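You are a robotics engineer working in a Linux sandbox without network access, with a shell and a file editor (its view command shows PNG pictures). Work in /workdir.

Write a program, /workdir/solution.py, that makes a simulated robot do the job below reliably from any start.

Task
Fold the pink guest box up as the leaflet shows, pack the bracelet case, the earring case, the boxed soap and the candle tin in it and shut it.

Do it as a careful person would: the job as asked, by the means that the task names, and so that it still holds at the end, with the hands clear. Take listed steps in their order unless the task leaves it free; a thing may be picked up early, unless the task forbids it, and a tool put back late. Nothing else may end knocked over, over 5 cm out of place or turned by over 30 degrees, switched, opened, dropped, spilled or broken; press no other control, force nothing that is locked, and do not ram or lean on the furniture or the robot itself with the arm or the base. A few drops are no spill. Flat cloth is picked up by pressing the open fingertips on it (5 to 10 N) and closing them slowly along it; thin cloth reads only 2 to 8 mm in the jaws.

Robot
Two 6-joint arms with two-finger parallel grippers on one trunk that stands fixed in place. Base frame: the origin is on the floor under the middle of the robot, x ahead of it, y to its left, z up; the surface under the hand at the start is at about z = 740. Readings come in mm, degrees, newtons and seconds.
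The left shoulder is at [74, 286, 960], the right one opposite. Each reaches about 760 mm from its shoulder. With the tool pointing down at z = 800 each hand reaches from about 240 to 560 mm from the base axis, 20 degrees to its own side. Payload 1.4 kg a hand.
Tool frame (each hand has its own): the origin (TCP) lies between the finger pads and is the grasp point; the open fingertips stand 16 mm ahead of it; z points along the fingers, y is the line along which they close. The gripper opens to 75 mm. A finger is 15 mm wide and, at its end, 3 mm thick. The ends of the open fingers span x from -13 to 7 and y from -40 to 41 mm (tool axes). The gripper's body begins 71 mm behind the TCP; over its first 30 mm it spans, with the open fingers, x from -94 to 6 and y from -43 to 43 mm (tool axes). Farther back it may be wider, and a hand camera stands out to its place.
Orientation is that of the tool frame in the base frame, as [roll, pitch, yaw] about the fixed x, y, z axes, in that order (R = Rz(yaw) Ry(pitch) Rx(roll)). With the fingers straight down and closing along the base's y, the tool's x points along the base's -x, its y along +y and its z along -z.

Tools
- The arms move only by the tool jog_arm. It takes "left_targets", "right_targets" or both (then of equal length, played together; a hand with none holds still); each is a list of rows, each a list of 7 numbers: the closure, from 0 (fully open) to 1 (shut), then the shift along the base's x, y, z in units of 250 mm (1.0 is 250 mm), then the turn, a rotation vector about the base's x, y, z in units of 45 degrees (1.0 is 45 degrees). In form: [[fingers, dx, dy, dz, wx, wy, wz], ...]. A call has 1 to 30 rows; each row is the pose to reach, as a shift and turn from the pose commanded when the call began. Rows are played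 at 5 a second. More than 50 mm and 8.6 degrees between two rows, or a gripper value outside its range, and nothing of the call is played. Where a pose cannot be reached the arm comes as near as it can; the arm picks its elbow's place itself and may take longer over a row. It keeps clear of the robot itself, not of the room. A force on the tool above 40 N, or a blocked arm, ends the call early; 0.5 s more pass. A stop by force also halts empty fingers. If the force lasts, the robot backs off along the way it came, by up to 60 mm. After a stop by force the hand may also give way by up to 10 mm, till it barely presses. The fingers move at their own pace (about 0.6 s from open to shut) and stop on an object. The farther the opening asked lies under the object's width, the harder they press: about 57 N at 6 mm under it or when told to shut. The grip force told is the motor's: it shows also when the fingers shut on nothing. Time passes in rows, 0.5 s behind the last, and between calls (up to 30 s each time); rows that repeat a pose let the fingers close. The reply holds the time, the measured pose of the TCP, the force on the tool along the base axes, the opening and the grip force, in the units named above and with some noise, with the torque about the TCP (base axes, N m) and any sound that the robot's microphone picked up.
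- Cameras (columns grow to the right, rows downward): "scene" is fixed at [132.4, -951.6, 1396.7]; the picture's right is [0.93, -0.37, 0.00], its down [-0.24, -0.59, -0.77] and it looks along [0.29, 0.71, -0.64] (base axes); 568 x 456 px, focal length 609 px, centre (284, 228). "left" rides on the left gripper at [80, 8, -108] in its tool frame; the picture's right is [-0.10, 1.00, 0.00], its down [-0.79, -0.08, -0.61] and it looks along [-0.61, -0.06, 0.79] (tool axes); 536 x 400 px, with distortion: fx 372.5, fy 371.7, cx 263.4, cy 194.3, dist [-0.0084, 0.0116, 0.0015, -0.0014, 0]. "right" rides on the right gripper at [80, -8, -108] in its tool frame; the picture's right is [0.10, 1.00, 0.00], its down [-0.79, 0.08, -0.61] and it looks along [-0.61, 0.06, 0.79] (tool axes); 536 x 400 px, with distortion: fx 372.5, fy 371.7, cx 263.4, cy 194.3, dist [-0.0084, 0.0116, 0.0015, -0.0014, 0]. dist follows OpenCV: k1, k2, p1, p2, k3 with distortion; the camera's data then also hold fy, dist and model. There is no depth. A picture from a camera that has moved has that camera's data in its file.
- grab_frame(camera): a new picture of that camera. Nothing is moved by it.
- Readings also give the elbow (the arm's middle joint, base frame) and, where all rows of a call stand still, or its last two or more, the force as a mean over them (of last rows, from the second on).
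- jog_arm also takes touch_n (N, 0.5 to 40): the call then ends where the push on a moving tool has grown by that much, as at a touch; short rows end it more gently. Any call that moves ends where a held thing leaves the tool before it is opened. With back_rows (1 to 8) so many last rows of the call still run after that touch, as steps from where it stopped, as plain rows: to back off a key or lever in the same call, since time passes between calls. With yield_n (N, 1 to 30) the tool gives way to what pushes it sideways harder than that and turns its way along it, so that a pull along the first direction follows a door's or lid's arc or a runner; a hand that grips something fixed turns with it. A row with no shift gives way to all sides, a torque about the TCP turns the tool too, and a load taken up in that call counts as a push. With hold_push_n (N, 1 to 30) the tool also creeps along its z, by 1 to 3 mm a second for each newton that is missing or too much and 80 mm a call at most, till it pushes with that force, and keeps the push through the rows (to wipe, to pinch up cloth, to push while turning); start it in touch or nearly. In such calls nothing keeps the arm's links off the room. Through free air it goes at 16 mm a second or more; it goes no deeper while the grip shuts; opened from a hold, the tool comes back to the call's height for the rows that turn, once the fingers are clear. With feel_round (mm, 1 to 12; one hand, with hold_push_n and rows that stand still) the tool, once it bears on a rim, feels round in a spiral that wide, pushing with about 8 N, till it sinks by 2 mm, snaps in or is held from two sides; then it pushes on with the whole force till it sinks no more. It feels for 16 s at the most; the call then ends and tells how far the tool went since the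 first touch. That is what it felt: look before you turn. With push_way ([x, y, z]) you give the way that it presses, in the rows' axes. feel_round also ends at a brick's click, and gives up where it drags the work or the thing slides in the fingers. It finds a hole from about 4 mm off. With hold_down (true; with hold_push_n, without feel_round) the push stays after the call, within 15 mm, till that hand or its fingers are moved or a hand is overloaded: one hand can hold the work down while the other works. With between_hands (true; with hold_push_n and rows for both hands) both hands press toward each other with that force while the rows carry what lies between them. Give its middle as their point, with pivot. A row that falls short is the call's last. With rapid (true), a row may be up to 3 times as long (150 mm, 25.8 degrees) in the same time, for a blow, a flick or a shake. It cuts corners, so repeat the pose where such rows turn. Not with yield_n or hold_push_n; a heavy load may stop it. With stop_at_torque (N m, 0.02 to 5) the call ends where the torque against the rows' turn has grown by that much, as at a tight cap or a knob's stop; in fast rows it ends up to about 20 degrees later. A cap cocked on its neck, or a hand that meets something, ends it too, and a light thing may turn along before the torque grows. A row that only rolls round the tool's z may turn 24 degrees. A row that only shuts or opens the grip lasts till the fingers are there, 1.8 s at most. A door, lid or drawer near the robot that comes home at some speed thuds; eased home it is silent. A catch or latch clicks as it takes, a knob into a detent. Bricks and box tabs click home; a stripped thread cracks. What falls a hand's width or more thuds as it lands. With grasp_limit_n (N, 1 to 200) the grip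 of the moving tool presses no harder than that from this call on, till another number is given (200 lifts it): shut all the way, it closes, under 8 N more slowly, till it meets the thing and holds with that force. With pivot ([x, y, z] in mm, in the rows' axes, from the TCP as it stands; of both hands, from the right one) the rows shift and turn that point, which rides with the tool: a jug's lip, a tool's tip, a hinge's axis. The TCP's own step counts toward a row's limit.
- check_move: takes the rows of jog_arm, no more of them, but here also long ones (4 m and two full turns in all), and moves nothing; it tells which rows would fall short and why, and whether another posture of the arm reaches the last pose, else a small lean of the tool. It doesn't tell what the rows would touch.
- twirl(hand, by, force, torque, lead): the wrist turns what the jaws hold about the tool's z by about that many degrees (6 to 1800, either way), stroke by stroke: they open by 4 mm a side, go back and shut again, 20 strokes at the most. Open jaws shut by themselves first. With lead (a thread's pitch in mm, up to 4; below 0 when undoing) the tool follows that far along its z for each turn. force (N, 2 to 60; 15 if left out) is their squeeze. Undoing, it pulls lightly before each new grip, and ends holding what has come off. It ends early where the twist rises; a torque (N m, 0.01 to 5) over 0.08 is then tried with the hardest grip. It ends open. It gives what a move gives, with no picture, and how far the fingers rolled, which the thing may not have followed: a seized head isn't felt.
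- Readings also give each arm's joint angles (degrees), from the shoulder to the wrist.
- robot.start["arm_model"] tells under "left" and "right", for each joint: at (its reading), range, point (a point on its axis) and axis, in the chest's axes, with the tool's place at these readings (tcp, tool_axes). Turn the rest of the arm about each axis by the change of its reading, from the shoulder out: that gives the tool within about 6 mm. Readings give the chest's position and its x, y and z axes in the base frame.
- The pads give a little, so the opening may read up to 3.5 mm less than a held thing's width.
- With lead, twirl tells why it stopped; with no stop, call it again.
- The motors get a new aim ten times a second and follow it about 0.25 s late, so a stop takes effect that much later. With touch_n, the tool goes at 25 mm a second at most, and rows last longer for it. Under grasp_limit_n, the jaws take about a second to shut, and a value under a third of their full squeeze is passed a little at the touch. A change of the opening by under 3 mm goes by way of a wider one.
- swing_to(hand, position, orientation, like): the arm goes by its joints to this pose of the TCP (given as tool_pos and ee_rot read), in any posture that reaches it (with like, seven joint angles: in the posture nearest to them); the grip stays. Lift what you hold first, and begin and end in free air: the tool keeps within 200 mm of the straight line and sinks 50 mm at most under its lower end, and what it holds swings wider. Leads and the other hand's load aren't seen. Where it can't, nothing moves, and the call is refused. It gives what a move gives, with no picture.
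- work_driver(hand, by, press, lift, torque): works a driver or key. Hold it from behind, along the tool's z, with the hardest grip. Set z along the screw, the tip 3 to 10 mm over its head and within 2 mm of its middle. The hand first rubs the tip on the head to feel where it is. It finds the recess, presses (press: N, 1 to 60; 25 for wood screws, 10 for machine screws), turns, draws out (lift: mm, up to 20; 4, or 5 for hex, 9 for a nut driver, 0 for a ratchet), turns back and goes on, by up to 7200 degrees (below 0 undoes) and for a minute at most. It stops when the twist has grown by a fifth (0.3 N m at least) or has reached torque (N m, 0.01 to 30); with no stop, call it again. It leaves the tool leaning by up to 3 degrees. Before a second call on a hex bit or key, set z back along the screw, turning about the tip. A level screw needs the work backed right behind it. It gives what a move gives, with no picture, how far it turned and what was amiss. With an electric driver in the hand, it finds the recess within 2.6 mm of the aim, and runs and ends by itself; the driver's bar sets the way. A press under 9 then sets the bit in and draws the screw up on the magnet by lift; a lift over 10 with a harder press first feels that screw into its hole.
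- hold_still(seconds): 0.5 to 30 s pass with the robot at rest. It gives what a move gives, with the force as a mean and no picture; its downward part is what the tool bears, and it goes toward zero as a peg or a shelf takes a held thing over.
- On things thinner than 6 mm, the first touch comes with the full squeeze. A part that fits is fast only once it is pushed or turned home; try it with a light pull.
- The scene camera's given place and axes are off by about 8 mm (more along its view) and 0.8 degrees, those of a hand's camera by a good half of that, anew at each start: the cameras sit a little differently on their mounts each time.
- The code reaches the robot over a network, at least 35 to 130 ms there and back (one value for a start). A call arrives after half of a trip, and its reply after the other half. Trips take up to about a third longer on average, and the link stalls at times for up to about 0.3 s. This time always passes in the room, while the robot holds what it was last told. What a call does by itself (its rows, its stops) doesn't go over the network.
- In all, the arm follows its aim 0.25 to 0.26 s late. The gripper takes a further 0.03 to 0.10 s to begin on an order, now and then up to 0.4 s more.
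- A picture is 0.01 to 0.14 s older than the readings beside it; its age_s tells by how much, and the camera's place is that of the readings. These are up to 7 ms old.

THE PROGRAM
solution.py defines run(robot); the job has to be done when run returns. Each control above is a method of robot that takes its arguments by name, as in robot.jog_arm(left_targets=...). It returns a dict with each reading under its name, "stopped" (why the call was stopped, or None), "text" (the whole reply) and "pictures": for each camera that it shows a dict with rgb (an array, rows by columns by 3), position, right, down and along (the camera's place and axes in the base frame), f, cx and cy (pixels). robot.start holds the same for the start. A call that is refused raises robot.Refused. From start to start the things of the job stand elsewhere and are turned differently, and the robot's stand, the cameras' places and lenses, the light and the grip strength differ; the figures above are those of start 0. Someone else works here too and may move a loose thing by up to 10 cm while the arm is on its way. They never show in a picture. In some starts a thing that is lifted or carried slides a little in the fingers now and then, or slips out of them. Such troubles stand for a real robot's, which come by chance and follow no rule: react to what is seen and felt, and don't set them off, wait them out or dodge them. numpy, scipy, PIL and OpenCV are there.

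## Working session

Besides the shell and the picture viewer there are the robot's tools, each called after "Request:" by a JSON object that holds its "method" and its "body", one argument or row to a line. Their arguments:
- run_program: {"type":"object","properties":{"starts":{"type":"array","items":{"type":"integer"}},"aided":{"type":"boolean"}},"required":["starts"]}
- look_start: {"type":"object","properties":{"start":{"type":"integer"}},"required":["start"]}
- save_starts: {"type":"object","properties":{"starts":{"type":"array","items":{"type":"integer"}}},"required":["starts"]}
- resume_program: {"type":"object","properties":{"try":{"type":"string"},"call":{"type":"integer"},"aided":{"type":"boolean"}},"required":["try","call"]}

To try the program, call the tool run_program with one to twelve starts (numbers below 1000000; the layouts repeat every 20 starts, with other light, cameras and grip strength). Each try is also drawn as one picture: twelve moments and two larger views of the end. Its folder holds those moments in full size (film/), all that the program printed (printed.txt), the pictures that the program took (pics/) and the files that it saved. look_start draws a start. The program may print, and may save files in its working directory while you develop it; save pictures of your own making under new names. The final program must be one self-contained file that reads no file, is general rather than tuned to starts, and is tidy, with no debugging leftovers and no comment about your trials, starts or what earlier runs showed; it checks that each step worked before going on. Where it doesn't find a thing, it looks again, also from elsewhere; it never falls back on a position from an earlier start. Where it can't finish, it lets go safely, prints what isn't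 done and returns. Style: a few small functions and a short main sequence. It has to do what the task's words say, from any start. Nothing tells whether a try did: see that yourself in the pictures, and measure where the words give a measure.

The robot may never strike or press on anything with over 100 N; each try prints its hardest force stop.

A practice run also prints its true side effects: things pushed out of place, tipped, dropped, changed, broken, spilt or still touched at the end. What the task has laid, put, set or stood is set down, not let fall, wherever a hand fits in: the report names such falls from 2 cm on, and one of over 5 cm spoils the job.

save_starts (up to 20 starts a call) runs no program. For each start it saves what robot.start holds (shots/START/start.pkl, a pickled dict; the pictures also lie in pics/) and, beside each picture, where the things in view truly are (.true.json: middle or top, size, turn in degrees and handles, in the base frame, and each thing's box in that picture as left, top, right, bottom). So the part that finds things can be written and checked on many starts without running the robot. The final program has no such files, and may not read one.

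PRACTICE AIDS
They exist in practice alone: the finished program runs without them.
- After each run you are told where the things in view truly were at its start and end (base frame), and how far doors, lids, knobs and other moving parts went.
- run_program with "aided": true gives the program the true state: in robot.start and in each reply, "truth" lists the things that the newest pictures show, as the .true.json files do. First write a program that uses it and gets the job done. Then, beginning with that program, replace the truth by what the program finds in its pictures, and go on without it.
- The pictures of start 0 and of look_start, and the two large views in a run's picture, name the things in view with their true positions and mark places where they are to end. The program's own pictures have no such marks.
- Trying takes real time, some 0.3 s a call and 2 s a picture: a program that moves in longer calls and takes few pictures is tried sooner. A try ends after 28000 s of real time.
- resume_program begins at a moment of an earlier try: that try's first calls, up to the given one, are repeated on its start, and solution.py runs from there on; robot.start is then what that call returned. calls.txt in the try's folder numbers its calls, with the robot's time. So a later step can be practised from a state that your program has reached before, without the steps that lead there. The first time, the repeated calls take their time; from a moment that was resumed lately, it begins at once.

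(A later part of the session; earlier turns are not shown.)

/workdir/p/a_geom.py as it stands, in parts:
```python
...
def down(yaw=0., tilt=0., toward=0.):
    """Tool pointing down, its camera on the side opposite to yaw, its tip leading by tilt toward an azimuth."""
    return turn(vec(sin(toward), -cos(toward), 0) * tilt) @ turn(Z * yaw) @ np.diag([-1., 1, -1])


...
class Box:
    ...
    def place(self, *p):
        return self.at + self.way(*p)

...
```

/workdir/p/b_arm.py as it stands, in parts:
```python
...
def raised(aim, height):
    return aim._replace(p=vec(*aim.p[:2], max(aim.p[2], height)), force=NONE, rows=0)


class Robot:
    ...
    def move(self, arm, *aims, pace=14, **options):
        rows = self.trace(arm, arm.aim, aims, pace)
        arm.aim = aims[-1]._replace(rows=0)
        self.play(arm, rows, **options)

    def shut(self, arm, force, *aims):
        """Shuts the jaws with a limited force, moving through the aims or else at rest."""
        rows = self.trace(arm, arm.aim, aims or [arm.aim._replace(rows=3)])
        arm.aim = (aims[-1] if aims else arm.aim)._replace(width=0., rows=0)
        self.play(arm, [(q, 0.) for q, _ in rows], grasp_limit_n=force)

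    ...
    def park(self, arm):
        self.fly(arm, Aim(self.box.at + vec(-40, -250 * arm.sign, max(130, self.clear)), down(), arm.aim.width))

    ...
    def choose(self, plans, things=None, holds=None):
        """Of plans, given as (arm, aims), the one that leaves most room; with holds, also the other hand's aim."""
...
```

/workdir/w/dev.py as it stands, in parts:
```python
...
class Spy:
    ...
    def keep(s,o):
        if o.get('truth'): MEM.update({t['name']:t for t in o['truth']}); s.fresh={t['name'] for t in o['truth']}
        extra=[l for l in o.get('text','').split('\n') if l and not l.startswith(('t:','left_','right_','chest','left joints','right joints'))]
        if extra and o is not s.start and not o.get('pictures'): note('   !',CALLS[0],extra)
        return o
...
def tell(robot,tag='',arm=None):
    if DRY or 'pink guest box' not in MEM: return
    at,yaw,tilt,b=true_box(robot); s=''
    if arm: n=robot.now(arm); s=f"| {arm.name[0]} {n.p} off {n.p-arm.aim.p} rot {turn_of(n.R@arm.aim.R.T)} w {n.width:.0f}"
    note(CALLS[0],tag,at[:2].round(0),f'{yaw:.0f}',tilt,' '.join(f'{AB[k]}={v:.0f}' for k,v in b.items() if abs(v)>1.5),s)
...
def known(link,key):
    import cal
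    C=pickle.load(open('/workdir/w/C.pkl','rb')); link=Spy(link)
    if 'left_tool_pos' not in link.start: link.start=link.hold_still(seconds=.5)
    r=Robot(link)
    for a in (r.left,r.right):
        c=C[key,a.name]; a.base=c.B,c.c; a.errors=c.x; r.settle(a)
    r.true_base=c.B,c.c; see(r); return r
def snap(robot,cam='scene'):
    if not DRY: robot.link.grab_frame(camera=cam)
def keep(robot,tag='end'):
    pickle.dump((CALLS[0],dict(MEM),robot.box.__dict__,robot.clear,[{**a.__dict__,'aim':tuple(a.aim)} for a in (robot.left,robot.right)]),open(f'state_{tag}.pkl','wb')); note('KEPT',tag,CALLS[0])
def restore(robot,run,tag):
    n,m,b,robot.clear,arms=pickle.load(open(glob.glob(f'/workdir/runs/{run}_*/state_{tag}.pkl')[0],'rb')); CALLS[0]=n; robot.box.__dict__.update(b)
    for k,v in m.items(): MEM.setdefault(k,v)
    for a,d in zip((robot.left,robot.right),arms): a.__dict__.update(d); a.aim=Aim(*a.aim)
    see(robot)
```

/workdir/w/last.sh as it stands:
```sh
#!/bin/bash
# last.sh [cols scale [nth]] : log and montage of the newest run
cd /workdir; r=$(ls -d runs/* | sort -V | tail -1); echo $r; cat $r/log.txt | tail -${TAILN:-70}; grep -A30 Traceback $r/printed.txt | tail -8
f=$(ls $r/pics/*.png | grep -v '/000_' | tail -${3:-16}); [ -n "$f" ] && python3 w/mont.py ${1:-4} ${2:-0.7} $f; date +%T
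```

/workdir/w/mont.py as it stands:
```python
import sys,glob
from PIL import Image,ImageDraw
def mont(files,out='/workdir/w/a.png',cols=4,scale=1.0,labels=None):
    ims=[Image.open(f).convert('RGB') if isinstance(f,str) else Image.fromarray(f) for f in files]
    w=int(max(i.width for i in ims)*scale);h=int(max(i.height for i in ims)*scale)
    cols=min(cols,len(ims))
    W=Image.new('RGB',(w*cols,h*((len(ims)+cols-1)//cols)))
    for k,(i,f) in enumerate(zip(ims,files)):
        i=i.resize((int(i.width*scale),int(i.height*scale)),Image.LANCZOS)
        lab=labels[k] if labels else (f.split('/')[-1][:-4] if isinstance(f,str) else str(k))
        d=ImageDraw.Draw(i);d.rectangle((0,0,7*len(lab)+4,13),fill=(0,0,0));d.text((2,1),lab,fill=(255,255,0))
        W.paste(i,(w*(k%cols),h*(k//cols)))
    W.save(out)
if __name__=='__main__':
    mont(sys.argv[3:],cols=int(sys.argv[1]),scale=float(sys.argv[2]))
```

Request:
{"method": "run_program", "body": {
  "starts": [17],
  "aided": true
}}

```text
start 17: the program ran to its end; ended at 268 s after 118 calls; force stops 0; side effects: guest box front is still touched; guest box inner is still touched; picture: runs/033_start17/film.png
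truly, at the start (base frame, mm): pink guest box middle [348.0, -28.0, 750.0], turned 180.0 degrees; bracelet case middle [478.0, 340.0, 760.0], turned 69.0 degrees; pink guest box inside top [348.0, -30.0, 752.0], turned 180.0 degrees; earring case middle [278.0, 437.0, 753.0], turned -94.0 degrees; boxed soap middle [210.0, 180.0, 760.0], turned 60.0 degrees; candle tin middle [366.0, -557.0, 753.0], turned 57.0 degrees; pink guest box inner wall middle [348.0, 149.0, 750.0], turned to 0.0 degrees (shut 90.0, open 0.0); pink guest box wall top middle [348.0, 120.0, 750.0], turned to -0.0 degrees (shut 90.0, open 0.0); pink guest box front wall middle [348.0, 90.0, 750.0], turned to -0.0 degrees (shut 90.0, open 0.0); pink guest box lid flap middle [348.0, -368.0, 750.0], turned to 0.0 degrees (shut 90.0, open 0.0); pink guest box right front ear middle [235.0, 89.0, 750.0], turned to -0.0 degrees (shut 90.0, open 0.0); pink guest box left front ear middle [461.0, 89.0, 750.0], turned to -0.0 degrees (shut 90.0, open 0.0); pink guest box right lid wing middle [245.0, -263.0, 750.0], turned to 0.0 degrees (shut 90.0, open 0.0); pink guest box lid middle [348.0, -260.0, 750.0], turned to 0.0 degrees (shut 90.0, open 0.0); pink guest box right side middle [235.0, -28.0, 750.0], turned to 0.0 degrees (shut 90.0, open 0.0); packing board middle [348.0, -50.0, 744.0], turned -90.0 degrees
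truly, at the end (base frame, mm): pink guest box middle [380.0, 146.0, 820.0], turned -179.0 degrees; bracelet case middle [478.0, 340.0, 760.0], turned 69.0 degrees; pink guest box inside top [380.0, 144.0, 821.0], turned -179.0 degrees; earring case middle [278.0, 437.0, 753.0], turned -94.0 degrees; boxed soap middle [210.0, 180.0, 760.0], turned 60.0 degrees; candle tin middle [366.0, -557.0, 753.0], turned 57.0 degrees; pink guest box wall top middle [379.0, 222.0, 898.0], turned to 75.3 degrees (shut 90.0, open 0.0); pink guest box inner wall middle [379.0, 200.0, 880.0], turned to 49.9 degrees (shut 90.0, open 0.0); pink guest box front wall middle [378.0, 230.0, 872.0], turned to 83.6 degrees (shut 90.0, open 0.0); pink guest box right side middle [293.0, 138.0, 846.0], turned to 90.0 degrees (shut 90.0, open 0.0); pink guest box left side middle [466.0, 140.0, 846.0], turned to 89.7 degrees (shut 90.0, open 0.0); pink guest box lid flap middle [384.0, -186.0, 754.0], turned to 0.4 degrees (shut 90.0, open 0.0); pink guest box right back ear middle [323.0, 48.0, 820.0], turned to 78.9 degrees (shut 90.0, open 0.0); pink guest box left back ear middle [439.0, 50.0, 820.0], turned to 78.9 degrees (shut 90.0, open 0.0); pink guest box back wall middle [381.0, 32.0, 790.0], turned to 3.6 degrees (shut 90.0, open 0.0); pink guest box lid middle [383.0, -79.0, 771.0], turned to 3.2 degrees (shut 90.0, open 0.0)
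truly, parts that move: pink guest box inner wall turns from 90 (shut) to 0 (open) degrees: 0 at the start, -0.2 to 68 on the way, 49.9 at the end; pink guest box wall top turns from 90 (shut) to 0 (open) degrees: -0 at the start, -0 to 97.5 on the way, 75.3 at the end; pink guest box front wall turns from 90 (shut) to 0 (open) degrees: -0 at the start, -0.3 to 90.6 on the way, 83.6 at the end; pink guest box lid flap turns from 90 (shut) to 0 (open) degrees: 0 at the start, 0 to 0.4 on the way, 0.4 at the end; pink guest box right front ear turns from 90 (shut) to 0 (open) degrees: -0 at the start, -76 to 139.2 on the way, 89.2 at the end; pink guest box left front ear turns from 90 (shut) to 0 (open) degrees: -0 at the start, -35.4 to 139.3 on the way, 89.8 at the end; pink guest box right lid wing turns from 90 (shut) to 0 (open) degrees: 0 at the start, 0 to 0.1 on the way, 0.1 at the end; pink guest box lid turns from 90 (shut) to 0 (open) degrees: 0 at the start, -0.2 to 3.2 on the way, 3.2 at the end
```

```bash
cd /workdir; TAILN=90 w/last.sh 3 1.0
```

```text
runs/033_start17
0 see [0. 0.] 0 0  
room right 18.0
5 top [1. 0.] 0 0 Sf=4 
6 held [1. 0.] 0 0 Sf=4 | r [ 77.64 -67.62  -2.41] off [-20.59  -1.62 -18.86] rot [-0.31  4.58  0.9 ] w 0
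7 see [1. 0.] 0 0 Sf=4 
room right 18.0
11 top [-4.  0.] 0 0 Sf=37 
12 held [-5.  0.] 0 0 Sf=17 | r [ 87.7  -65.5    0.85] off [-11.4    0.5  -15.59] rot [0.81 2.82 0.67] w 15
13 see [-5.  0.] 0 0 Sf=16 
room right 18.0
17 top [-13.   0.] 0 0 Sf=46 
18 held [-13.   0.] 0 0 Sf=46 | r [ 91.1  -63.09  10.1 ] off [-0.16  2.91 -6.35] rot [0.89 0.11 0.41] w 49
19 see [-13.   0.] 0 0 Sf=23 
room right 18.0
23 top [-14.   0.] 0 0 Sf=148 Eff=-30 Ebf=-30 | r [ -5.38 -68.14  14.69] off [-2.68 -2.14 -3.51] rot [ 0.11  0.97 -0.15] w 75
24 held [-14.   0.] 0 0 Sf=150 Eff=-35 Ebf=-41 
26 see [-14.   0.] 0 0 Sf=87 Eff=-17 Ebf=-19 
room right 18.0
29 see [50. -1.] 0 0 Sf=87 Eff=-17 Ebf=-19 
room right 17.99
33 top [49.  0.] 0 0 Sn=7 Sf=87 Ebf=-19 
34 held [49.  0.] 0 0 Sn=7 Sf=87 Ebf=-19 | r [-32.14 -64.61   0.19] off [ 16.09   2.39 -16.25] rot [ 1.18 -3.88  1.79] w 10
35 see [49.  0.] 0 0 Sn=7 Sf=87 Ebf=-19 
room right 17.99
39 top [53.  0.] 0 0 Sn=42 Sf=87 Ebf=-19 
40 held [55.  0.] 0 0 Sn=39 Sf=87 Ebf=-19 | r [-52.19 -65.21  11.2 ] off [-3.34  0.79 -5.25] rot [-0.14  0.29  0.41] w 49
41 see [55.  0.] 0 0 Sn=19 Sf=87 
room right 17.99
45 top [56.  0.] 0 0 Sn=148 Sf=87 Efn=-30 Eff=-17 Ebf=-19 | r [ 46.51 -64.01  19.75] off [1.81 1.99 1.55] rot [ 0.33 -0.44  0.14] w 75
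46 held [56.  0.] 0 0 Sn=160 Sf=87 Efn=-76 Eff=-17 Ebf=-19 
48 see [56.  0.] 0 0 Sn=92 Sf=87 Efn=-40 Ebf=-19 
KEPT sides 48
room right 18.0
54 top [56.  0.] 0 0 Sn=92 Sf=90 Efn=-40 Eff=-17 Ebf=139 | r [119.47 -59.2   32.96] off [-1.39  1.23 -0.04] rot [-0.27  0.18  0.84] w 3
56 see [56.  0.] 0 0 Sn=92 Sf=87 Efn=-40 Eff=-17 Ebf=80 
room right 17.99
59 top [56.  0.] 0 0 Sn=90 Sf=87 Efn=-40 Eff=-17 Ebf=80 | r [ -5.87 -59.86  33.26] off [2.99 0.56 0.26] rot [ 0.2  -0.34 -0.8 ] w 2
61 see [56.  0.] 0 0 Sn=90 Sf=87 Efn=-40 Eff=-17 Ebf=80 
room left 18.0
67 top [56.  0.] 0 0 Sn=90 Sf=86 Efn=-40 Eff=-17 T=6 I=6 
68 held [56.  0.] 0 0 Sn=90 Sf=86 Efn=-40 Eff=-17 T=6 I=6 | l [ 49.25 145.82  -1.05] off [  1.25 -11.25 -20.81] rot [-3.42 -1.27  1.46] w 4
69 see [56.  0.] 0 0 Sn=90 Efn=-40 Eff=-17 T=6 I=6 
room left 18.0
73 top [56. -3.] 0 0 Sn=90 Sf=86 Efn=-40 Eff=-17 T=29 I=29 
74 held [56. -3.] 0 0 Sn=90 Sf=86 Efn=-40 Eff=-17 T=29 I=30 | l [ 47.17 161.09  14.88] off [-0.83  5.18 -3.45] rot [0.47 0.38 0.37] w 52
75 see [56. -3.] 0 0 Sn=90 Efn=-40 Eff=-17 T=10 I=11 
room left 17.98
81 top [56. -3.] 0 0 Sn=90 Sf=90 Eff=139 Ebf=79 T=10 I=11 | l [117.45  57.21  32.04] off [-3.41 -0.21 -0.96] rot [ 0.11  0.47 -0.65] w 2
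83 see [56. -3.] 0 0 Sn=90 Sf=88 Efn=-40 Eff=80 Ebf=79 T=10 I=11 
room left -8.42
room left 17.68
90 top [55. -3.] 0 0 Sn=90 Efn=139 Eff=80 Ebf=79 T=10 I=11 | l [-7.7  58.59 33.74] off [1.16 1.16 0.74] rot [ 0.   -0.14  0.83] w 3
92 see [55. -3.] 0 0 Sn=90 Efn=80 Eff=80 Ebf=79 T=10 I=11 
KEPT ears 94
room left 17.99
99 1 [55. -3.] 0 0 Sn=90 Sf=88 Efn=80 Ebn=79 Ebf=79 T=10 I=11 | l [ 39.54 198.92   9.11] off [-0.46 -1.95  1.11] rot [-0.71  0.12 -0.05] w 0
100 4 [55. -3.] 0 0 Sn=90 Sf=88 Efn=80 Ebn=79 Ebf=79 F=3 T=18 I=16 | l [ 39.73 191.72  26.02] off [-0.27  1.9  -5.34] rot [ 0.28  0.03 -0.07] w 0
101 7 [55. -3.] 0 0 Sn=90 Sf=88 Efn=80 Ebn=79 Ebf=79 F=10 T=25 I=21 | l [ 39.31 176.62  45.27] off [-0.69  3.48 -5.36] rot [ 1.29  0.05 -0.29] w 0
102 10 [55. -3.] 0 0 Sn=89 Efn=80 Eff=80 Ebn=79 Ebf=79 F=16 T=32 I=27 | l [ 38.58 157.94  59.39] off [-1.42  6.68 -6.1 ] rot [2.01 0.51 0.04] w 0
103 13 [55. -3.] 0 0 Sn=87 Efn=81 Eff=80 Ebn=79 Ebf=79 F=34 T=36 I=29 | l [ 38.85 139.27  69.  ] off [-1.15 -0.17  2.02] rot [ 0.59  0.21 -0.17] w 25
104 16 [55. -3.] 0 0 Sn=85 Efn=84 Eff=83 Ebn=79 Ebf=79 F=53 T=34 I=26 | l [ 39.23 126.55  66.53] off [-0.77 -2.71  4.43] rot [-0.3  -0.07 -0.44] w 58
105 19 [55. -3.] 0 0 Sn=85 Efn=86 Eff=86 Ebn=79 Ebf=79 F=69 T=31 I=25 | l [ 39.67 104.81  69.24] off [-0.33 -0.33  2.47] rot [-0.69 -0.07 -0.07] w 58
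106 22 [55. -3.] 0 0 Sn=85 Efn=89 Eff=88 Ebn=79 Ebf=79 F=84 T=28 I=22 | l [39.75 84.23 68.25] off [-0.25 -1.42  3.43] rot [-0.96 -0.16 -0.4 ] w 56
107 25 [55. -4.] 0 0 Sn=85 Efn=92 Eff=93 Ebn=79 Ebf=79 F=91 T=33 I=26 | l [39.88 73.07 63.66] off [-0.12 -4.99  7.08] rot [-1.98 -0.27 -0.31] w 55
108 28 [55. -4.] 0 0 Sn=85 Efn=92 Eff=94 Ebn=79 Ebf=79 F=88 T=60 I=33 | l [40.11 69.83 49.72] off [ 0.11 -5.39  2.04] rot [-1.59  0.14 -0.17] w 52
109 31 [55. -4.] 0 0 Sn=89 Efn=94 Eff=94 Ebn=79 Ebf=79 F=91 T=83 I=41 | l [39.69 73.2  31.36] off [-0.31 -0.72  0.89] rot [-0.79  0.31 -0.04] w 42
110 34 [55. -4.] 0 0 Sn=90 Efn=90 Eff=90 Ebn=79 Ebf=79 F=90 T=98 I=52 | l [40.29 78.43 25.3 ] off [ 0.29 -0.34 10.82] rot [-0.59  0.04  0.13] w 24
KEPT rolled 111
112 shut [55. -4.] 0 0 Sn=90 Sf=90 Efn=90 Ebn=79 Ebf=79 F=90 T=92 I=68 | l [39.23 80.01 24.93] off [-0.77  1.24 10.45] rot [-0.2   0.34  0.04] w 18
114 see [55. -4.] 0 0 Sn=90 Sf=90 Efn=90 Ebn=79 Ebf=79 F=88 T=87 I=55 
KEPT front 114
118  [ 32. 174.] 1 16 Sn=90 Sf=90 Ebn=79 Ebf=79 F=84 T=75 I=50 B=4 L=3 
18:55:16
```

View /workdir/w/a.png

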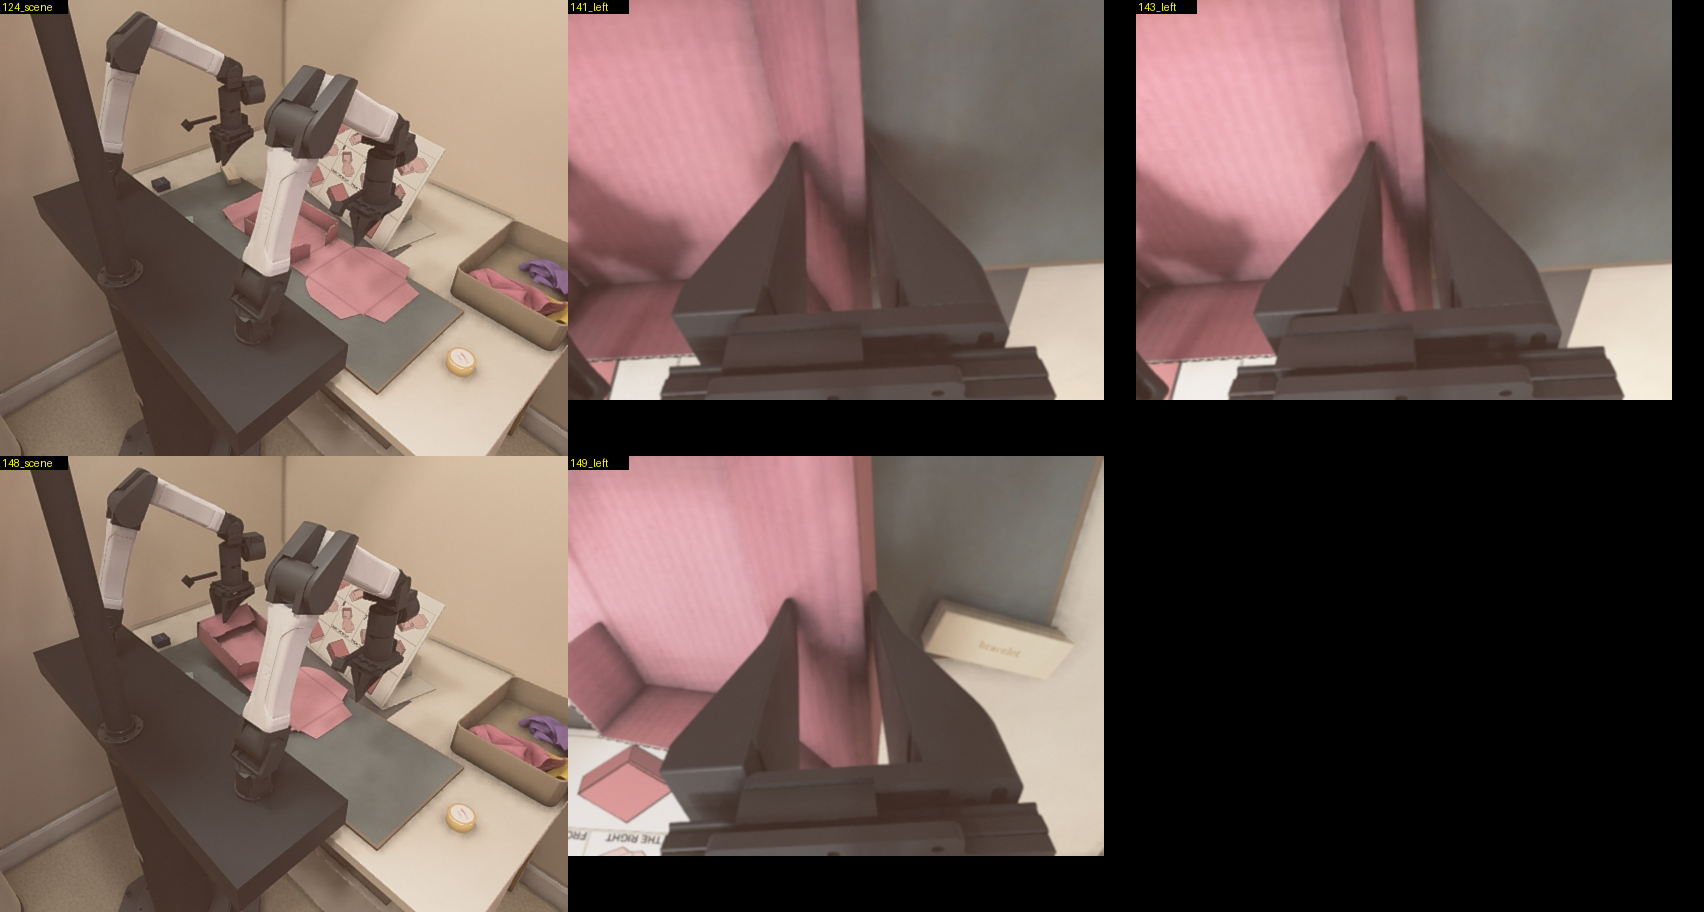

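```bash
cd /workdir; cat > solution.py <<'E'
import sys; sys.path.insert(0,'/workdir/w')
from dev import *
def run(link):
    r=known(link,'003_start17'); L,R=r.left,r.right
    restore(r,'033','rolled'); tell(r,'',L)
    a=Aim(r.box.place(-15,88,24),L.aim.R,0.)
    r.shut(L,30,a._replace(rows=3),a._replace(rows=5)); tell(r,'30',L)
    r.shut(L,60,a._replace(rows=6)); tell(r,'60',L)
    r.shut(L,60,a._replace(rows=6,force=6*Z)); tell(r,'up',L); snap(r,'left')
    r.shut(L,60,a._replace(rows=6,force=-10*Z)); tell(r,'down',L); snap(r,'left')
    r.move(L,a._replace(width=OPEN,rows=4)); tell(r,'open',L); snap(r,'left')
    r.park(L); r.park(R); snap(r); tell(r); keep(r,'front')
E
```

```text
(no output)
```

Request:
{"method": "resume_program", "body": {
  "try": "033_start17",
  "call": 111,
  "aided": true
}}

```text
start 17: the program ran to its end; ended at 273 s after 11 calls; force stops 0; side effects: none; picture: runs/034_start17/film.png
truly, at the start (base frame, mm): pink guest box middle [348.0, -28.0, 750.0], turned 180.0 degrees; bracelet case middle [478.0, 340.0, 760.0], turned 69.0 degrees; pink guest box inside top [348.0, -30.0, 752.0], turned 180.0 degrees; earring case middle [278.0, 437.0, 753.0], turned -94.0 degrees; boxed soap middle [210.0, 180.0, 760.0], turned 60.0 degrees; candle tin middle [366.0, -557.0, 753.0], turned 57.0 degrees; pink guest box inner wall middle [348.0, 149.0, 750.0], turned to 0.0 degrees (shut 90.0, open 0.0); pink guest box wall top middle [348.0, 120.0, 750.0], turned to -0.0 degrees (shut 90.0, open 0.0); pink guest box front wall middle [348.0, 90.0, 750.0], turned to -0.0 degrees (shut 90.0, open 0.0); pink guest box lid flap middle [348.0, -368.0, 750.0], turned to 0.0 degrees (shut 90.0, open 0.0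); pink guest box right front ear middle [235.0, 89.0, 750.0], turned to -0.0 degrees (shut 90.0, open 0.0); pink guest box left front ear middle [461.0, 89.0, 750.0], turned to -0.0 degrees (shut 90.0, open 0.0); pink guest box right lid wing middle [245.0, -263.0, 750.0], turned to 0.0 degrees (shut 90.0, open 0.0); pink guest box lid middle [348.0, -260.0, 750.0], turned to 0.0 degrees (shut 90.0, open 0.0); pink guest box right side middle [235.0, -28.0, 750.0], turned to 0.0 degrees (shut 90.0, open 0.0); packing board middle [348.0, -50.0, 744.0], turned -90.0 degrees
truly, at the end (base frame, mm): pink guest box middle [404.0, -32.0, 750.0], turned 180.0 degrees; bracelet case middle [478.0, 340.0, 760.0], turned 69.0 degrees; pink guest box inside top [404.0, -33.0, 752.0], turned 180.0 degrees; earring case middle [278.0, 437.0, 753.0], turned -94.0 degrees; boxed soap middle [210.0, 180.0, 760.0], turned 60.0 degrees; candle tin middle [366.0, -557.0, 753.0], turned 57.0 degrees; pink guest box lid middle [403.0, -263.0, 751.0], turned to -0.1 degrees (shut 90.0, open 0.0); pink guest box right lid wing middle [300.0, -266.0, 751.0], turned to 0.0 degrees (shut 90.0, open 0.0); pink guest box wall top middle [404.0, 92.0, 795.0], turned to 53.0 degrees (shut 90.0, open 0.0); pink guest box lid flap middle [402.0, -371.0, 751.0], turned to 0.0 degrees (shut 90.0, open 0.0); pink guest box inner wall middle [404.0, 68.0, 811.0], turned to 47.8 degrees (shut 90.0, open 0.0); pink guest box front wall middle [404.0, 77.0, 771.0], turned to 51.3 degrees (shut 90.0, open 0.0); pink guest box right back ear middle [346.0, -125.0, 777.0], turned to 78.9 degrees (shut 90.0, open 0.0); pink guest box back wall middle [403.0, -150.0, 751.0], turned to 0.1 degrees (shut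 90.0, open 0.0); pink guest box right front ear middle [347.0, 58.0, 777.0], turned to 87.4 degrees (shut 90.0, open 0.0); pink guest box left lid wing middle [505.0, -267.0, 751.0], turned to 0.1 degrees (shut 90.0, open 0.0)
truly, parts that move: pink guest box inner wall turns from 90 (shut) to 0 (open) degrees: 0 at the start, -0.1 to 91.5 on the way, 47.8 at the end; pink guest box wall top turns from 90 (shut) to 0 (open) degrees: -0 at the start, -0 to 97.7 on the way, 53 at the end; pink guest box front wall turns from 90 (shut) to 0 (open) degrees: -0 at the start, -0.2 to 90.1 on the way, 51.3 at the end; pink guest box lid flap turns from 90 (shut) to 0 (open) degrees: 0 at the start, 0 to 0 on the way, 0 at the end; pink guest box right front ear turns from 90 (shut) to 0 (open) degrees: -0 at the start, -76.1 to 138.8 on the way, 87.4 at the end; pink guest box left front ear turns from 90 (shut) to 0 (open) degrees: -0 at the start, -34.6 to 139.3 on the way, 90.2 at the end; pink guest box right lid wing turns from 90 (shut) to 0 (open) degrees: 0 at the start, 0 to 0.1 on the way, 0 at the end; pink guest box lid turns from 90 (shut) to 0 (open) degrees: 0 at the start, -0.2 to 0.1 on the way, -0.1 at the end
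```

```bash
cd /workdir; TAILN=90 w/last.sh 2 1.0
```

```text
runs/034_start17
0 see [56. -3.] 0 0 Sn=90 Sf=90 Efn=90 Ebf=79 F=90 T=98 I=51 
111 see [56. -3.] 0 0 Sn=90 Sf=90 Efn=90 Ebf=79 F=90 T=98 I=51 
111  [56. -3.] 0 0 Sn=90 Sf=90 Efn=90 Ebf=79 F=90 T=98 I=51 | l [38.76 77.93 28.3 ] off [-1.24 -0.84 13.82] rot [-0.19  0.14 -0.06] w 23
112 30 [56. -3.] 0 0 Sn=90 Sf=90 Efn=90 Ebf=79 F=89 T=94 I=66 | l [39.38 81.98 28.13] off [-1.62 -3.02  4.13] rot [-0.36  0.47  0.23] w 17
113 60 [56. -3.] 0 0 Sn=90 Sf=90 Efn=90 Ebf=79 F=90 T=90 I=72 | l [39.53 81.59 28.23] off [-1.47 -3.41  4.23] rot [-0.66  0.66  0.13] w 16
114 up [56. -4.] 0 1 Sn=90 Sf=90 Efn=90 Ebf=79 F=89 T=80 I=88 | l [38.97 81.05 33.22] off [-2.03 -3.95  9.22] rot [-1.12  0.71 -0.06] w 13
116 down [56. -4.] 0 0 Sn=90 Sf=90 Efn=90 Ebf=79 F=90 T=76 I=92 | l [38.33 81.78 27.96] off [-2.67 -3.22  3.96] rot [-1.28  0.68 -0.25] w 13
118 open [56. -4.] 0 0 Sn=90 Sf=87 Efn=88 Ebf=79 F=54 T=53 I=48 | l [37.89 83.64 22.36] off [-3.11 -1.36 -1.64] rot [-0.33  0.81 -0.06] w 75
122  [56. -4.] 0 0 Efn=87 Ebn=79 F=51 T=53 I=48 
KEPT front 122
19:04:29
```

View /workdir/w/a.png

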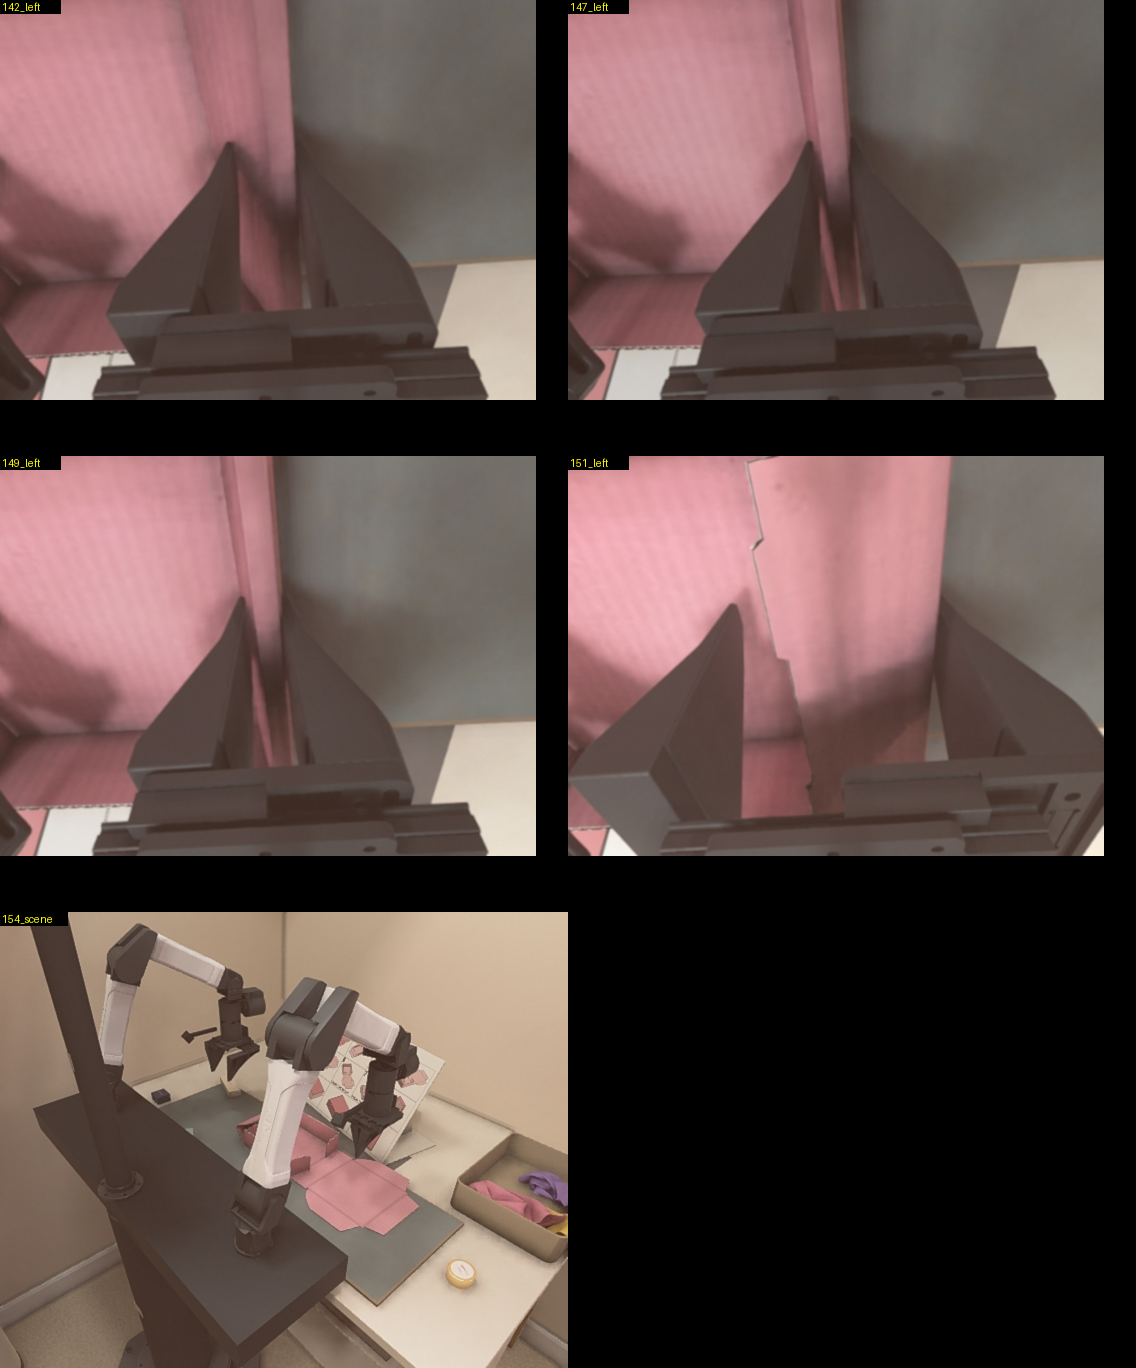

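```bash
cd /workdir; cat > solution.py <<'E'
import sys; sys.path.insert(0,'/workdir/w')
from dev import *
def run(link):
    r=known(link,'003_start17'); L,R=r.left,r.right
    restore(r,'033','rolled'); tell(r,'',L)
    a=Aim(r.box.place(-15,79,0),L.aim.R,32.,-22*Z)
    r.move(L,a._replace(rows=6),a._replace(rows=2)); tell(r,'deep',L); snap(r,'left')
    r.move(L,a._replace(force=NONE,p=a.p+Z*3,rows=4)); tell(r,'loose',L)
    a=Aim(r.box.place(-15,88,3),L.aim.R,0.)
    r.shut(L,200,a._replace(rows=3),a._replace(rows=5)); tell(r,'shut',L); snap(r,'left')
    r.shut(L,10,a._replace(rows=5)); tell(r,'10',L)
    r.move(L,a._replace(width=OPEN,rows=4)); tell(r,'open',L); snap(r,'left')
    r.park(L); r.park(R); snap(r); tell(r); keep(r,'front')
E
```

```text
(no output)
```

Request:
{"method": "resume_program", "body": {
  "try": "033_start17",
  "call": 111,
  "aided": true
}}

```text
start 17: the program ran to its end; ended at 275 s after 11 calls; force stops 0; side effects: none; picture: runs/035_start17/film.png
truly, at the start (base frame, mm): pink guest box middle [348.0, -28.0, 750.0], turned 180.0 degrees; bracelet case middle [478.0, 340.0, 760.0], turned 69.0 degrees; pink guest box inside top [348.0, -30.0, 752.0], turned 180.0 degrees; earring case middle [278.0, 437.0, 753.0], turned -94.0 degrees; boxed soap middle [210.0, 180.0, 760.0], turned 60.0 degrees; candle tin middle [366.0, -557.0, 753.0], turned 57.0 degrees; pink guest box inner wall middle [348.0, 149.0, 750.0], turned to 0.0 degrees (shut 90.0, open 0.0); pink guest box wall top middle [348.0, 120.0, 750.0], turned to -0.0 degrees (shut 90.0, open 0.0); pink guest box front wall middle [348.0, 90.0, 750.0], turned to -0.0 degrees (shut 90.0, open 0.0); pink guest box lid flap middle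 [348.0, -368.0, 750.0], turned to 0.0 degrees (shut 90.0, open 0.0); pink guest box right front ear middle [235.0, 89.0, 750.0], turned to -0.0 degrees (shut 90.0, open 0.0); pink guest box left front ear middle [461.0, 89.0, 750.0], turned to -0.0 degrees (shut 90.0, open 0.0); pink guest box right lid wing middle [245.0, -263.0, 750.0], turned to 0.0 degrees (shut 90.0, open 0.0); pink guest box lid middle [348.0, -260.0, 750.0], turned to 0.0 degrees (shut 90.0, open 0.0); pink guest box right side middle [235.0, -28.0, 750.0], turned to 0.0 degrees (shut 90.0, open 0.0); packing board middle [348.0, -50.0, 744.0], turned -90.0 degrees
truly, at the end (base frame, mm): pink guest box middle [403.0, -31.0, 750.0], turned 180.0 degrees; bracelet case middle [478.0, 340.0, 760.0], turned 69.0 degrees; pink guest box inside top [403.0, -33.0, 752.0], turned 180.0 degrees; earring case middle [278.0, 437.0, 753.0], turned -94.0 degrees; boxed soap middle [210.0, 180.0, 760.0], turned 60.0 degrees; candle tin middle [366.0, -557.0, 753.0], turned 57.0 degrees; pink guest box lid middle [403.0, -263.0, 751.0], turned to -0.2 degrees (shut 90.0, open 0.0); pink guest box right lid wing middle [300.0, -266.0, 751.0], turned to 0.0 degrees (shut 90.0, open 0.0); pink guest box lid flap middle [402.0, -371.0, 751.0], turned to 0.0 degrees (shut 90.0, open 0.0); pink guest box wall top middle [404.0, 57.0, 805.0], turned to 69.6 degrees (shut 90.0, open 0.0); pink guest box right back ear middle [346.0, -125.0, 777.0], turned to 78.8 degrees (shut 90.0, open 0.0); pink guest box back wall middle [403.0, -150.0, 751.0], turned to 0.1 degrees (shut 90.0, open 0.0); pink guest box front wall middle [404.0, 60.0, 777.0], turned to 89.8 degrees (shut 90.0, open 0.0); pink guest box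 left lid wing middle [506.0, -266.0, 751.0], turned to 0.1 degrees (shut 90.0, open 0.0); pink guest box inner wall middle [404.0, 53.0, 780.0], turned to 108.7 degrees (shut 90.0, open 0.0); pink guest box left back ear middle [461.0, -125.0, 777.0], turned to 79.0 degrees (shut 90.0, open 0.0)
truly, parts that move: pink guest box inner wall turns from 90 (shut) to 0 (open) degrees: 0 at the start, 0 to 109.5 on the way, 108.7 at the end; pink guest box wall top turns from 90 (shut) to 0 (open) degrees: -0 at the start, -0 to 97.7 on the way, 69.6 at the end; pink guest box front wall turns from 90 (shut) to 0 (open) degrees: -0 at the start, -0 to 90 on the way, 89.8 at the end; pink guest box lid flap turns from 90 (shut) to 0 (open) degrees: 0 at the start, 0 to 0 on the way, 0 at the end; pink guest box right front ear turns from 90 (shut) to 0 (open) degrees: -0 at the start, -0 to 89.8 on the way, 89.6 at the end; pink guest box left front ear turns from 90 (shut) to 0 (open) degrees: -0 at the start, -0 to -0 on the way, -0 at the end; pink guest box right lid wing turns from 90 (shut) to 0 (open) degrees: 0 at the start, 0 to 0 on the way, 0 at the end; pink guest box lid turns from 90 (shut) to 0 (open) degrees: 0 at the start, -0.2 to 0 on the way, -0.2 at the end
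```

```bash
cd /workdir; TAILN=90 w/last.sh 2 1.0
```

```text
runs/035_start17
0 see [56. -3.] 0 0 Sn=90 Sf=90 Efn=90 Ebn=79 Ebf=79 F=90 T=98 I=51 
111 see [56. -3.] 0 0 Sn=90 Sf=90 Efn=90 Ebn=79 Ebf=79 F=90 T=98 I=51 
111  [56. -3.] 0 0 Sn=90 Sf=90 Efn=90 Ebn=79 Ebf=79 F=90 T=98 I=51 | l [38.76 77.93 28.3 ] off [-1.24 -0.84 13.82] rot [-0.19  0.14 -0.06] w 23
112 deep [55. -3.] 0 0 Sn=90 Sf=90 Efn=90 Ebn=79 Ebf=79 F=89 T=97 I=60 | l [39.55 77.8  -3.39] off [-1.45  1.8  -3.39] rot [-0.07  0.47 -0.19] w 33
114 loose [55. -3.] 0 0 Sn=90 Sf=90 Efn=90 Ebn=79 Ebf=79 F=89 T=96 I=60 | l [40.58 74.87  0.43] off [-0.42 -1.13 -2.57] rot [-0.7   0.21 -0.12] w 31
115 shut [56. -3.] 0 0 Sn=90 Sf=90 Efn=90 Ebn=79 Ebf=79 F=90 T=71 I=110 | l [39.67 84.12  0.63] off [-1.33 -0.88 -2.37] rot [-0.08  0.29 -0.17] w 8
117 10 [56. -3.] 0 0 Sn=90 Sf=90 Efn=90 Ebn=79 Ebf=79 F=90 T=71 I=109 | l [39.43 84.51  0.64] off [-1.57 -0.49 -2.36] rot [-0.09  0.48 -0.17] w 9
118 open [56. -3.] 0 0 Sn=90 Sf=90 Efn=90 Ebn=79 Ebf=79 F=90 T=70 I=109 | l [39.55 85.06  1.44] off [-1.45  0.06 -1.56] rot [ 0.11  0.39 -0.07] w 75
122  [55. -3.] 0 0 Efn=90 Ebn=79 F=90 T=70 I=109 
KEPT front 122
19:06:39
```

View /workdir/w/a.png

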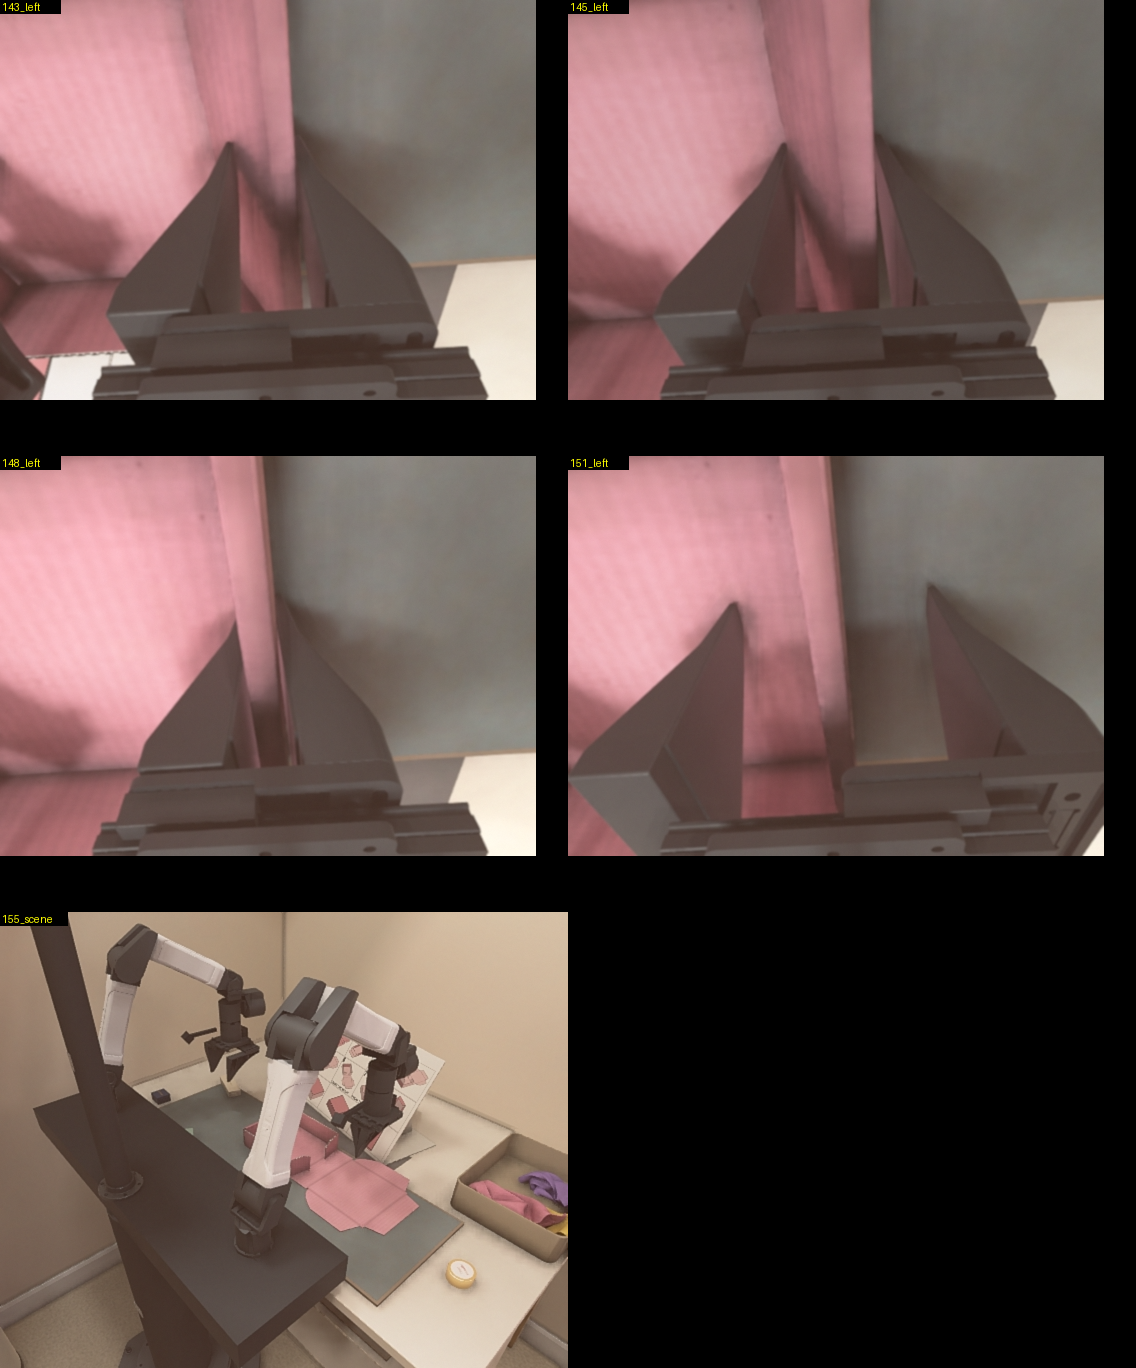

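```bash
cd /workdir; cat > solution.py <<'E'
import sys; sys.path.insert(0,'/workdir/w')
from dev import *
def run(link):
    r=known(link,'003_start17'); L,R=r.left,r.right
    restore(r,'033','rolled'); tell(r,'',L)
    a=Aim(r.box.place(-15,79,0),L.aim.R,32.,-20*Z)
    r.move(L,a._replace(rows=6),a._replace(rows=1),a._replace(force=NONE,p=a.p+Z*4,rows=4)); tell(r,'loose',L)
    a=Aim(r.box.place(-15,88,4),L.aim.R,0.)
    r.shut(L,200,a._replace(rows=3),a._replace(rows=4)); tell(r,'shut',L)
    r.move(L,a._replace(width=40.,rows=3)); tell(r,'open',L)
    r.park(R)
    _,(a,),_=r.choose([(L,[Aim(r.box.place(0,86,54),down(f),0.)]) for f in (-90,90)])
    r.fly(L,raised(a,66),70)
    for f in (0,8,16,24,32):
        r.move(L,a._replace(force=-f*Z,rows=3)); tell(r,f,L)
    r.move(L,a._replace(rows=4),raised(a,70)); tell(r,'off',L)
    r.park(L); snap(r); tell(r); keep(r,'front')
E
```

```text
(no output)
```

Request:
{"method": "resume_program", "body": {
  "try": "033_start17",
  "call": 111,
  "aided": true
}}

```text
start 17: the program ran to its end; ended at 284 s after 13 calls; force stops 0; side effects: guest box front is still touched; guest box inner is still touched; picture: runs/036_start17/film.png
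truly, at the start (base frame, mm): pink guest box middle [348.0, -28.0, 750.0], turned 180.0 degrees; bracelet case middle [478.0, 340.0, 760.0], turned 69.0 degrees; pink guest box inside top [348.0, -30.0, 752.0], turned 180.0 degrees; earring case middle [278.0, 437.0, 753.0], turned -94.0 degrees; boxed soap middle [210.0, 180.0, 760.0], turned 60.0 degrees; candle tin middle [366.0, -557.0, 753.0], turned 57.0 degrees; pink guest box inner wall middle [348.0, 149.0, 750.0], turned to 0.0 degrees (shut 90.0, open 0.0); pink guest box wall top middle [348.0, 120.0, 750.0], turned to -0.0 degrees (shut 90.0, open 0.0); pink guest box front wall middle [348.0, 90.0, 750.0], turned to -0.0 degrees (shut 90.0, open 0.0); pink guest box lid flap middle [348.0, -368.0, 750.0], turned to 0.0 degrees (shut 90.0, open 0.0); pink guest box right front ear middle [235.0, 89.0, 750.0], turned to -0.0 degrees (shut 90.0, open 0.0); pink guest box left front ear middle [461.0, 89.0, 750.0], turned to -0.0 degrees (shut 90.0, open 0.0); pink guest box right lid wing middle [245.0, -263.0, 750.0], turned to 0.0 degrees (shut 90.0, open 0.0); pink guest box lid middle [348.0, -260.0, 750.0], turned to 0.0 degrees (shut 90.0, open 0.0); pink guest box right side middle [235.0, -28.0, 750.0], turned to 0.0 degrees (shut 90.0, open 0.0); packing board middle [348.0, -50.0, 744.0], turned -90.0 degrees
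truly, at the end (base frame, mm): pink guest box middle [382.0, 131.0, 873.0], turned 180.0 degrees; pink guest box inside top [382.0, 129.0, 874.0], turned 180.0 degrees; earring case middle [278.0, 437.0, 753.0], turned -94.0 degrees; boxed soap middle [210.0, 180.0, 760.0], turned 60.0 degrees; candle tin middle [366.0, -557.0, 753.0], turned 57.0 degrees; pink guest box front wall middle [384.0, 222.0, 902.0], turned to 90.0 degrees (shut 90.0, open 0.0); pink guest box inner wall middle [384.0, 215.0, 905.0], turned to 110.7 degrees (shut 90.0, open 0.0); pink guest box wall top middle [386.0, 218.0, 930.0], turned to 69.4 degrees (shut 90.0, open 0.0); pink guest box lid flap middle [377.0, -205.0, 830.0], turned to 1.1 degrees (shut 90.0, open 0.0); pink guest box right side middle [297.0, 131.0, 905.0], turned to 90.0 degrees (shut 90.0, open 0.0); pink guest box left side middle [470.0, 130.0, 894.0], turned to 89.6 degrees (shut 90.0, open 0.0); pink guest box right back ear middle [325.0, 37.0, 900.0], turned to 78.5 degrees (shut 90.0, open 0.0); pink guest box lid middle [379.0, -98.0, 848.0], turned to -2.7 degrees (shut 90.0, open 0.0); pink guest box left back ear middle [440.0, 36.0, 893.0], turned to 78.5 degrees (shut 90.0, open 0.0); pink guest box right lid wing middle [276.0, -101.0, 853.0], turned to -1.5 degrees (shut 90.0, open 0.0); pink guest box back wall middle [381.0, 13.0, 867.0], turned to -5.6 degrees (shut 90.0, open 0.0)
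truly, parts that move: pink guest box inner wall turns from 90 (shut) to 0 (open) degrees: 0 at the start, 0 to 115.8 on the way, 110.7 at the end; pink guest box wall top turns from 90 (shut) to 0 (open) degrees: -0 at the start, -0 to 97.7 on the way, 69.4 at the end; pink guest box front wall turns from 90 (shut) to 0 (open) degrees: -0 at the start, -0 to 90.5 on the way, 90 at the end; pink guest box lid flap turns from 90 (shut) to 0 (open) degrees: 0 at the start, 0 to 1.1 on the way, 1.1 at the end; pink guest box right front ear turns from 90 (shut) to 0 (open) degrees: -0 at the start, -0 to 90 on the way, 89.6 at the end; pink guest box left front ear turns from 90 (shut) to 0 (open) degrees: -0 at the start, -0 to -0 on the way, -0 at the end; pink guest box right lid wing turns from 90 (shut) to 0 (open) degrees: 0 at the start, -1.5 to 0 on the way, -1.5 at the end; pink guest box lid turns from 90 (shut) to 0 (open) degrees: 0 at the start, -2.7 to 0 on the way, -2.7 at the end
```

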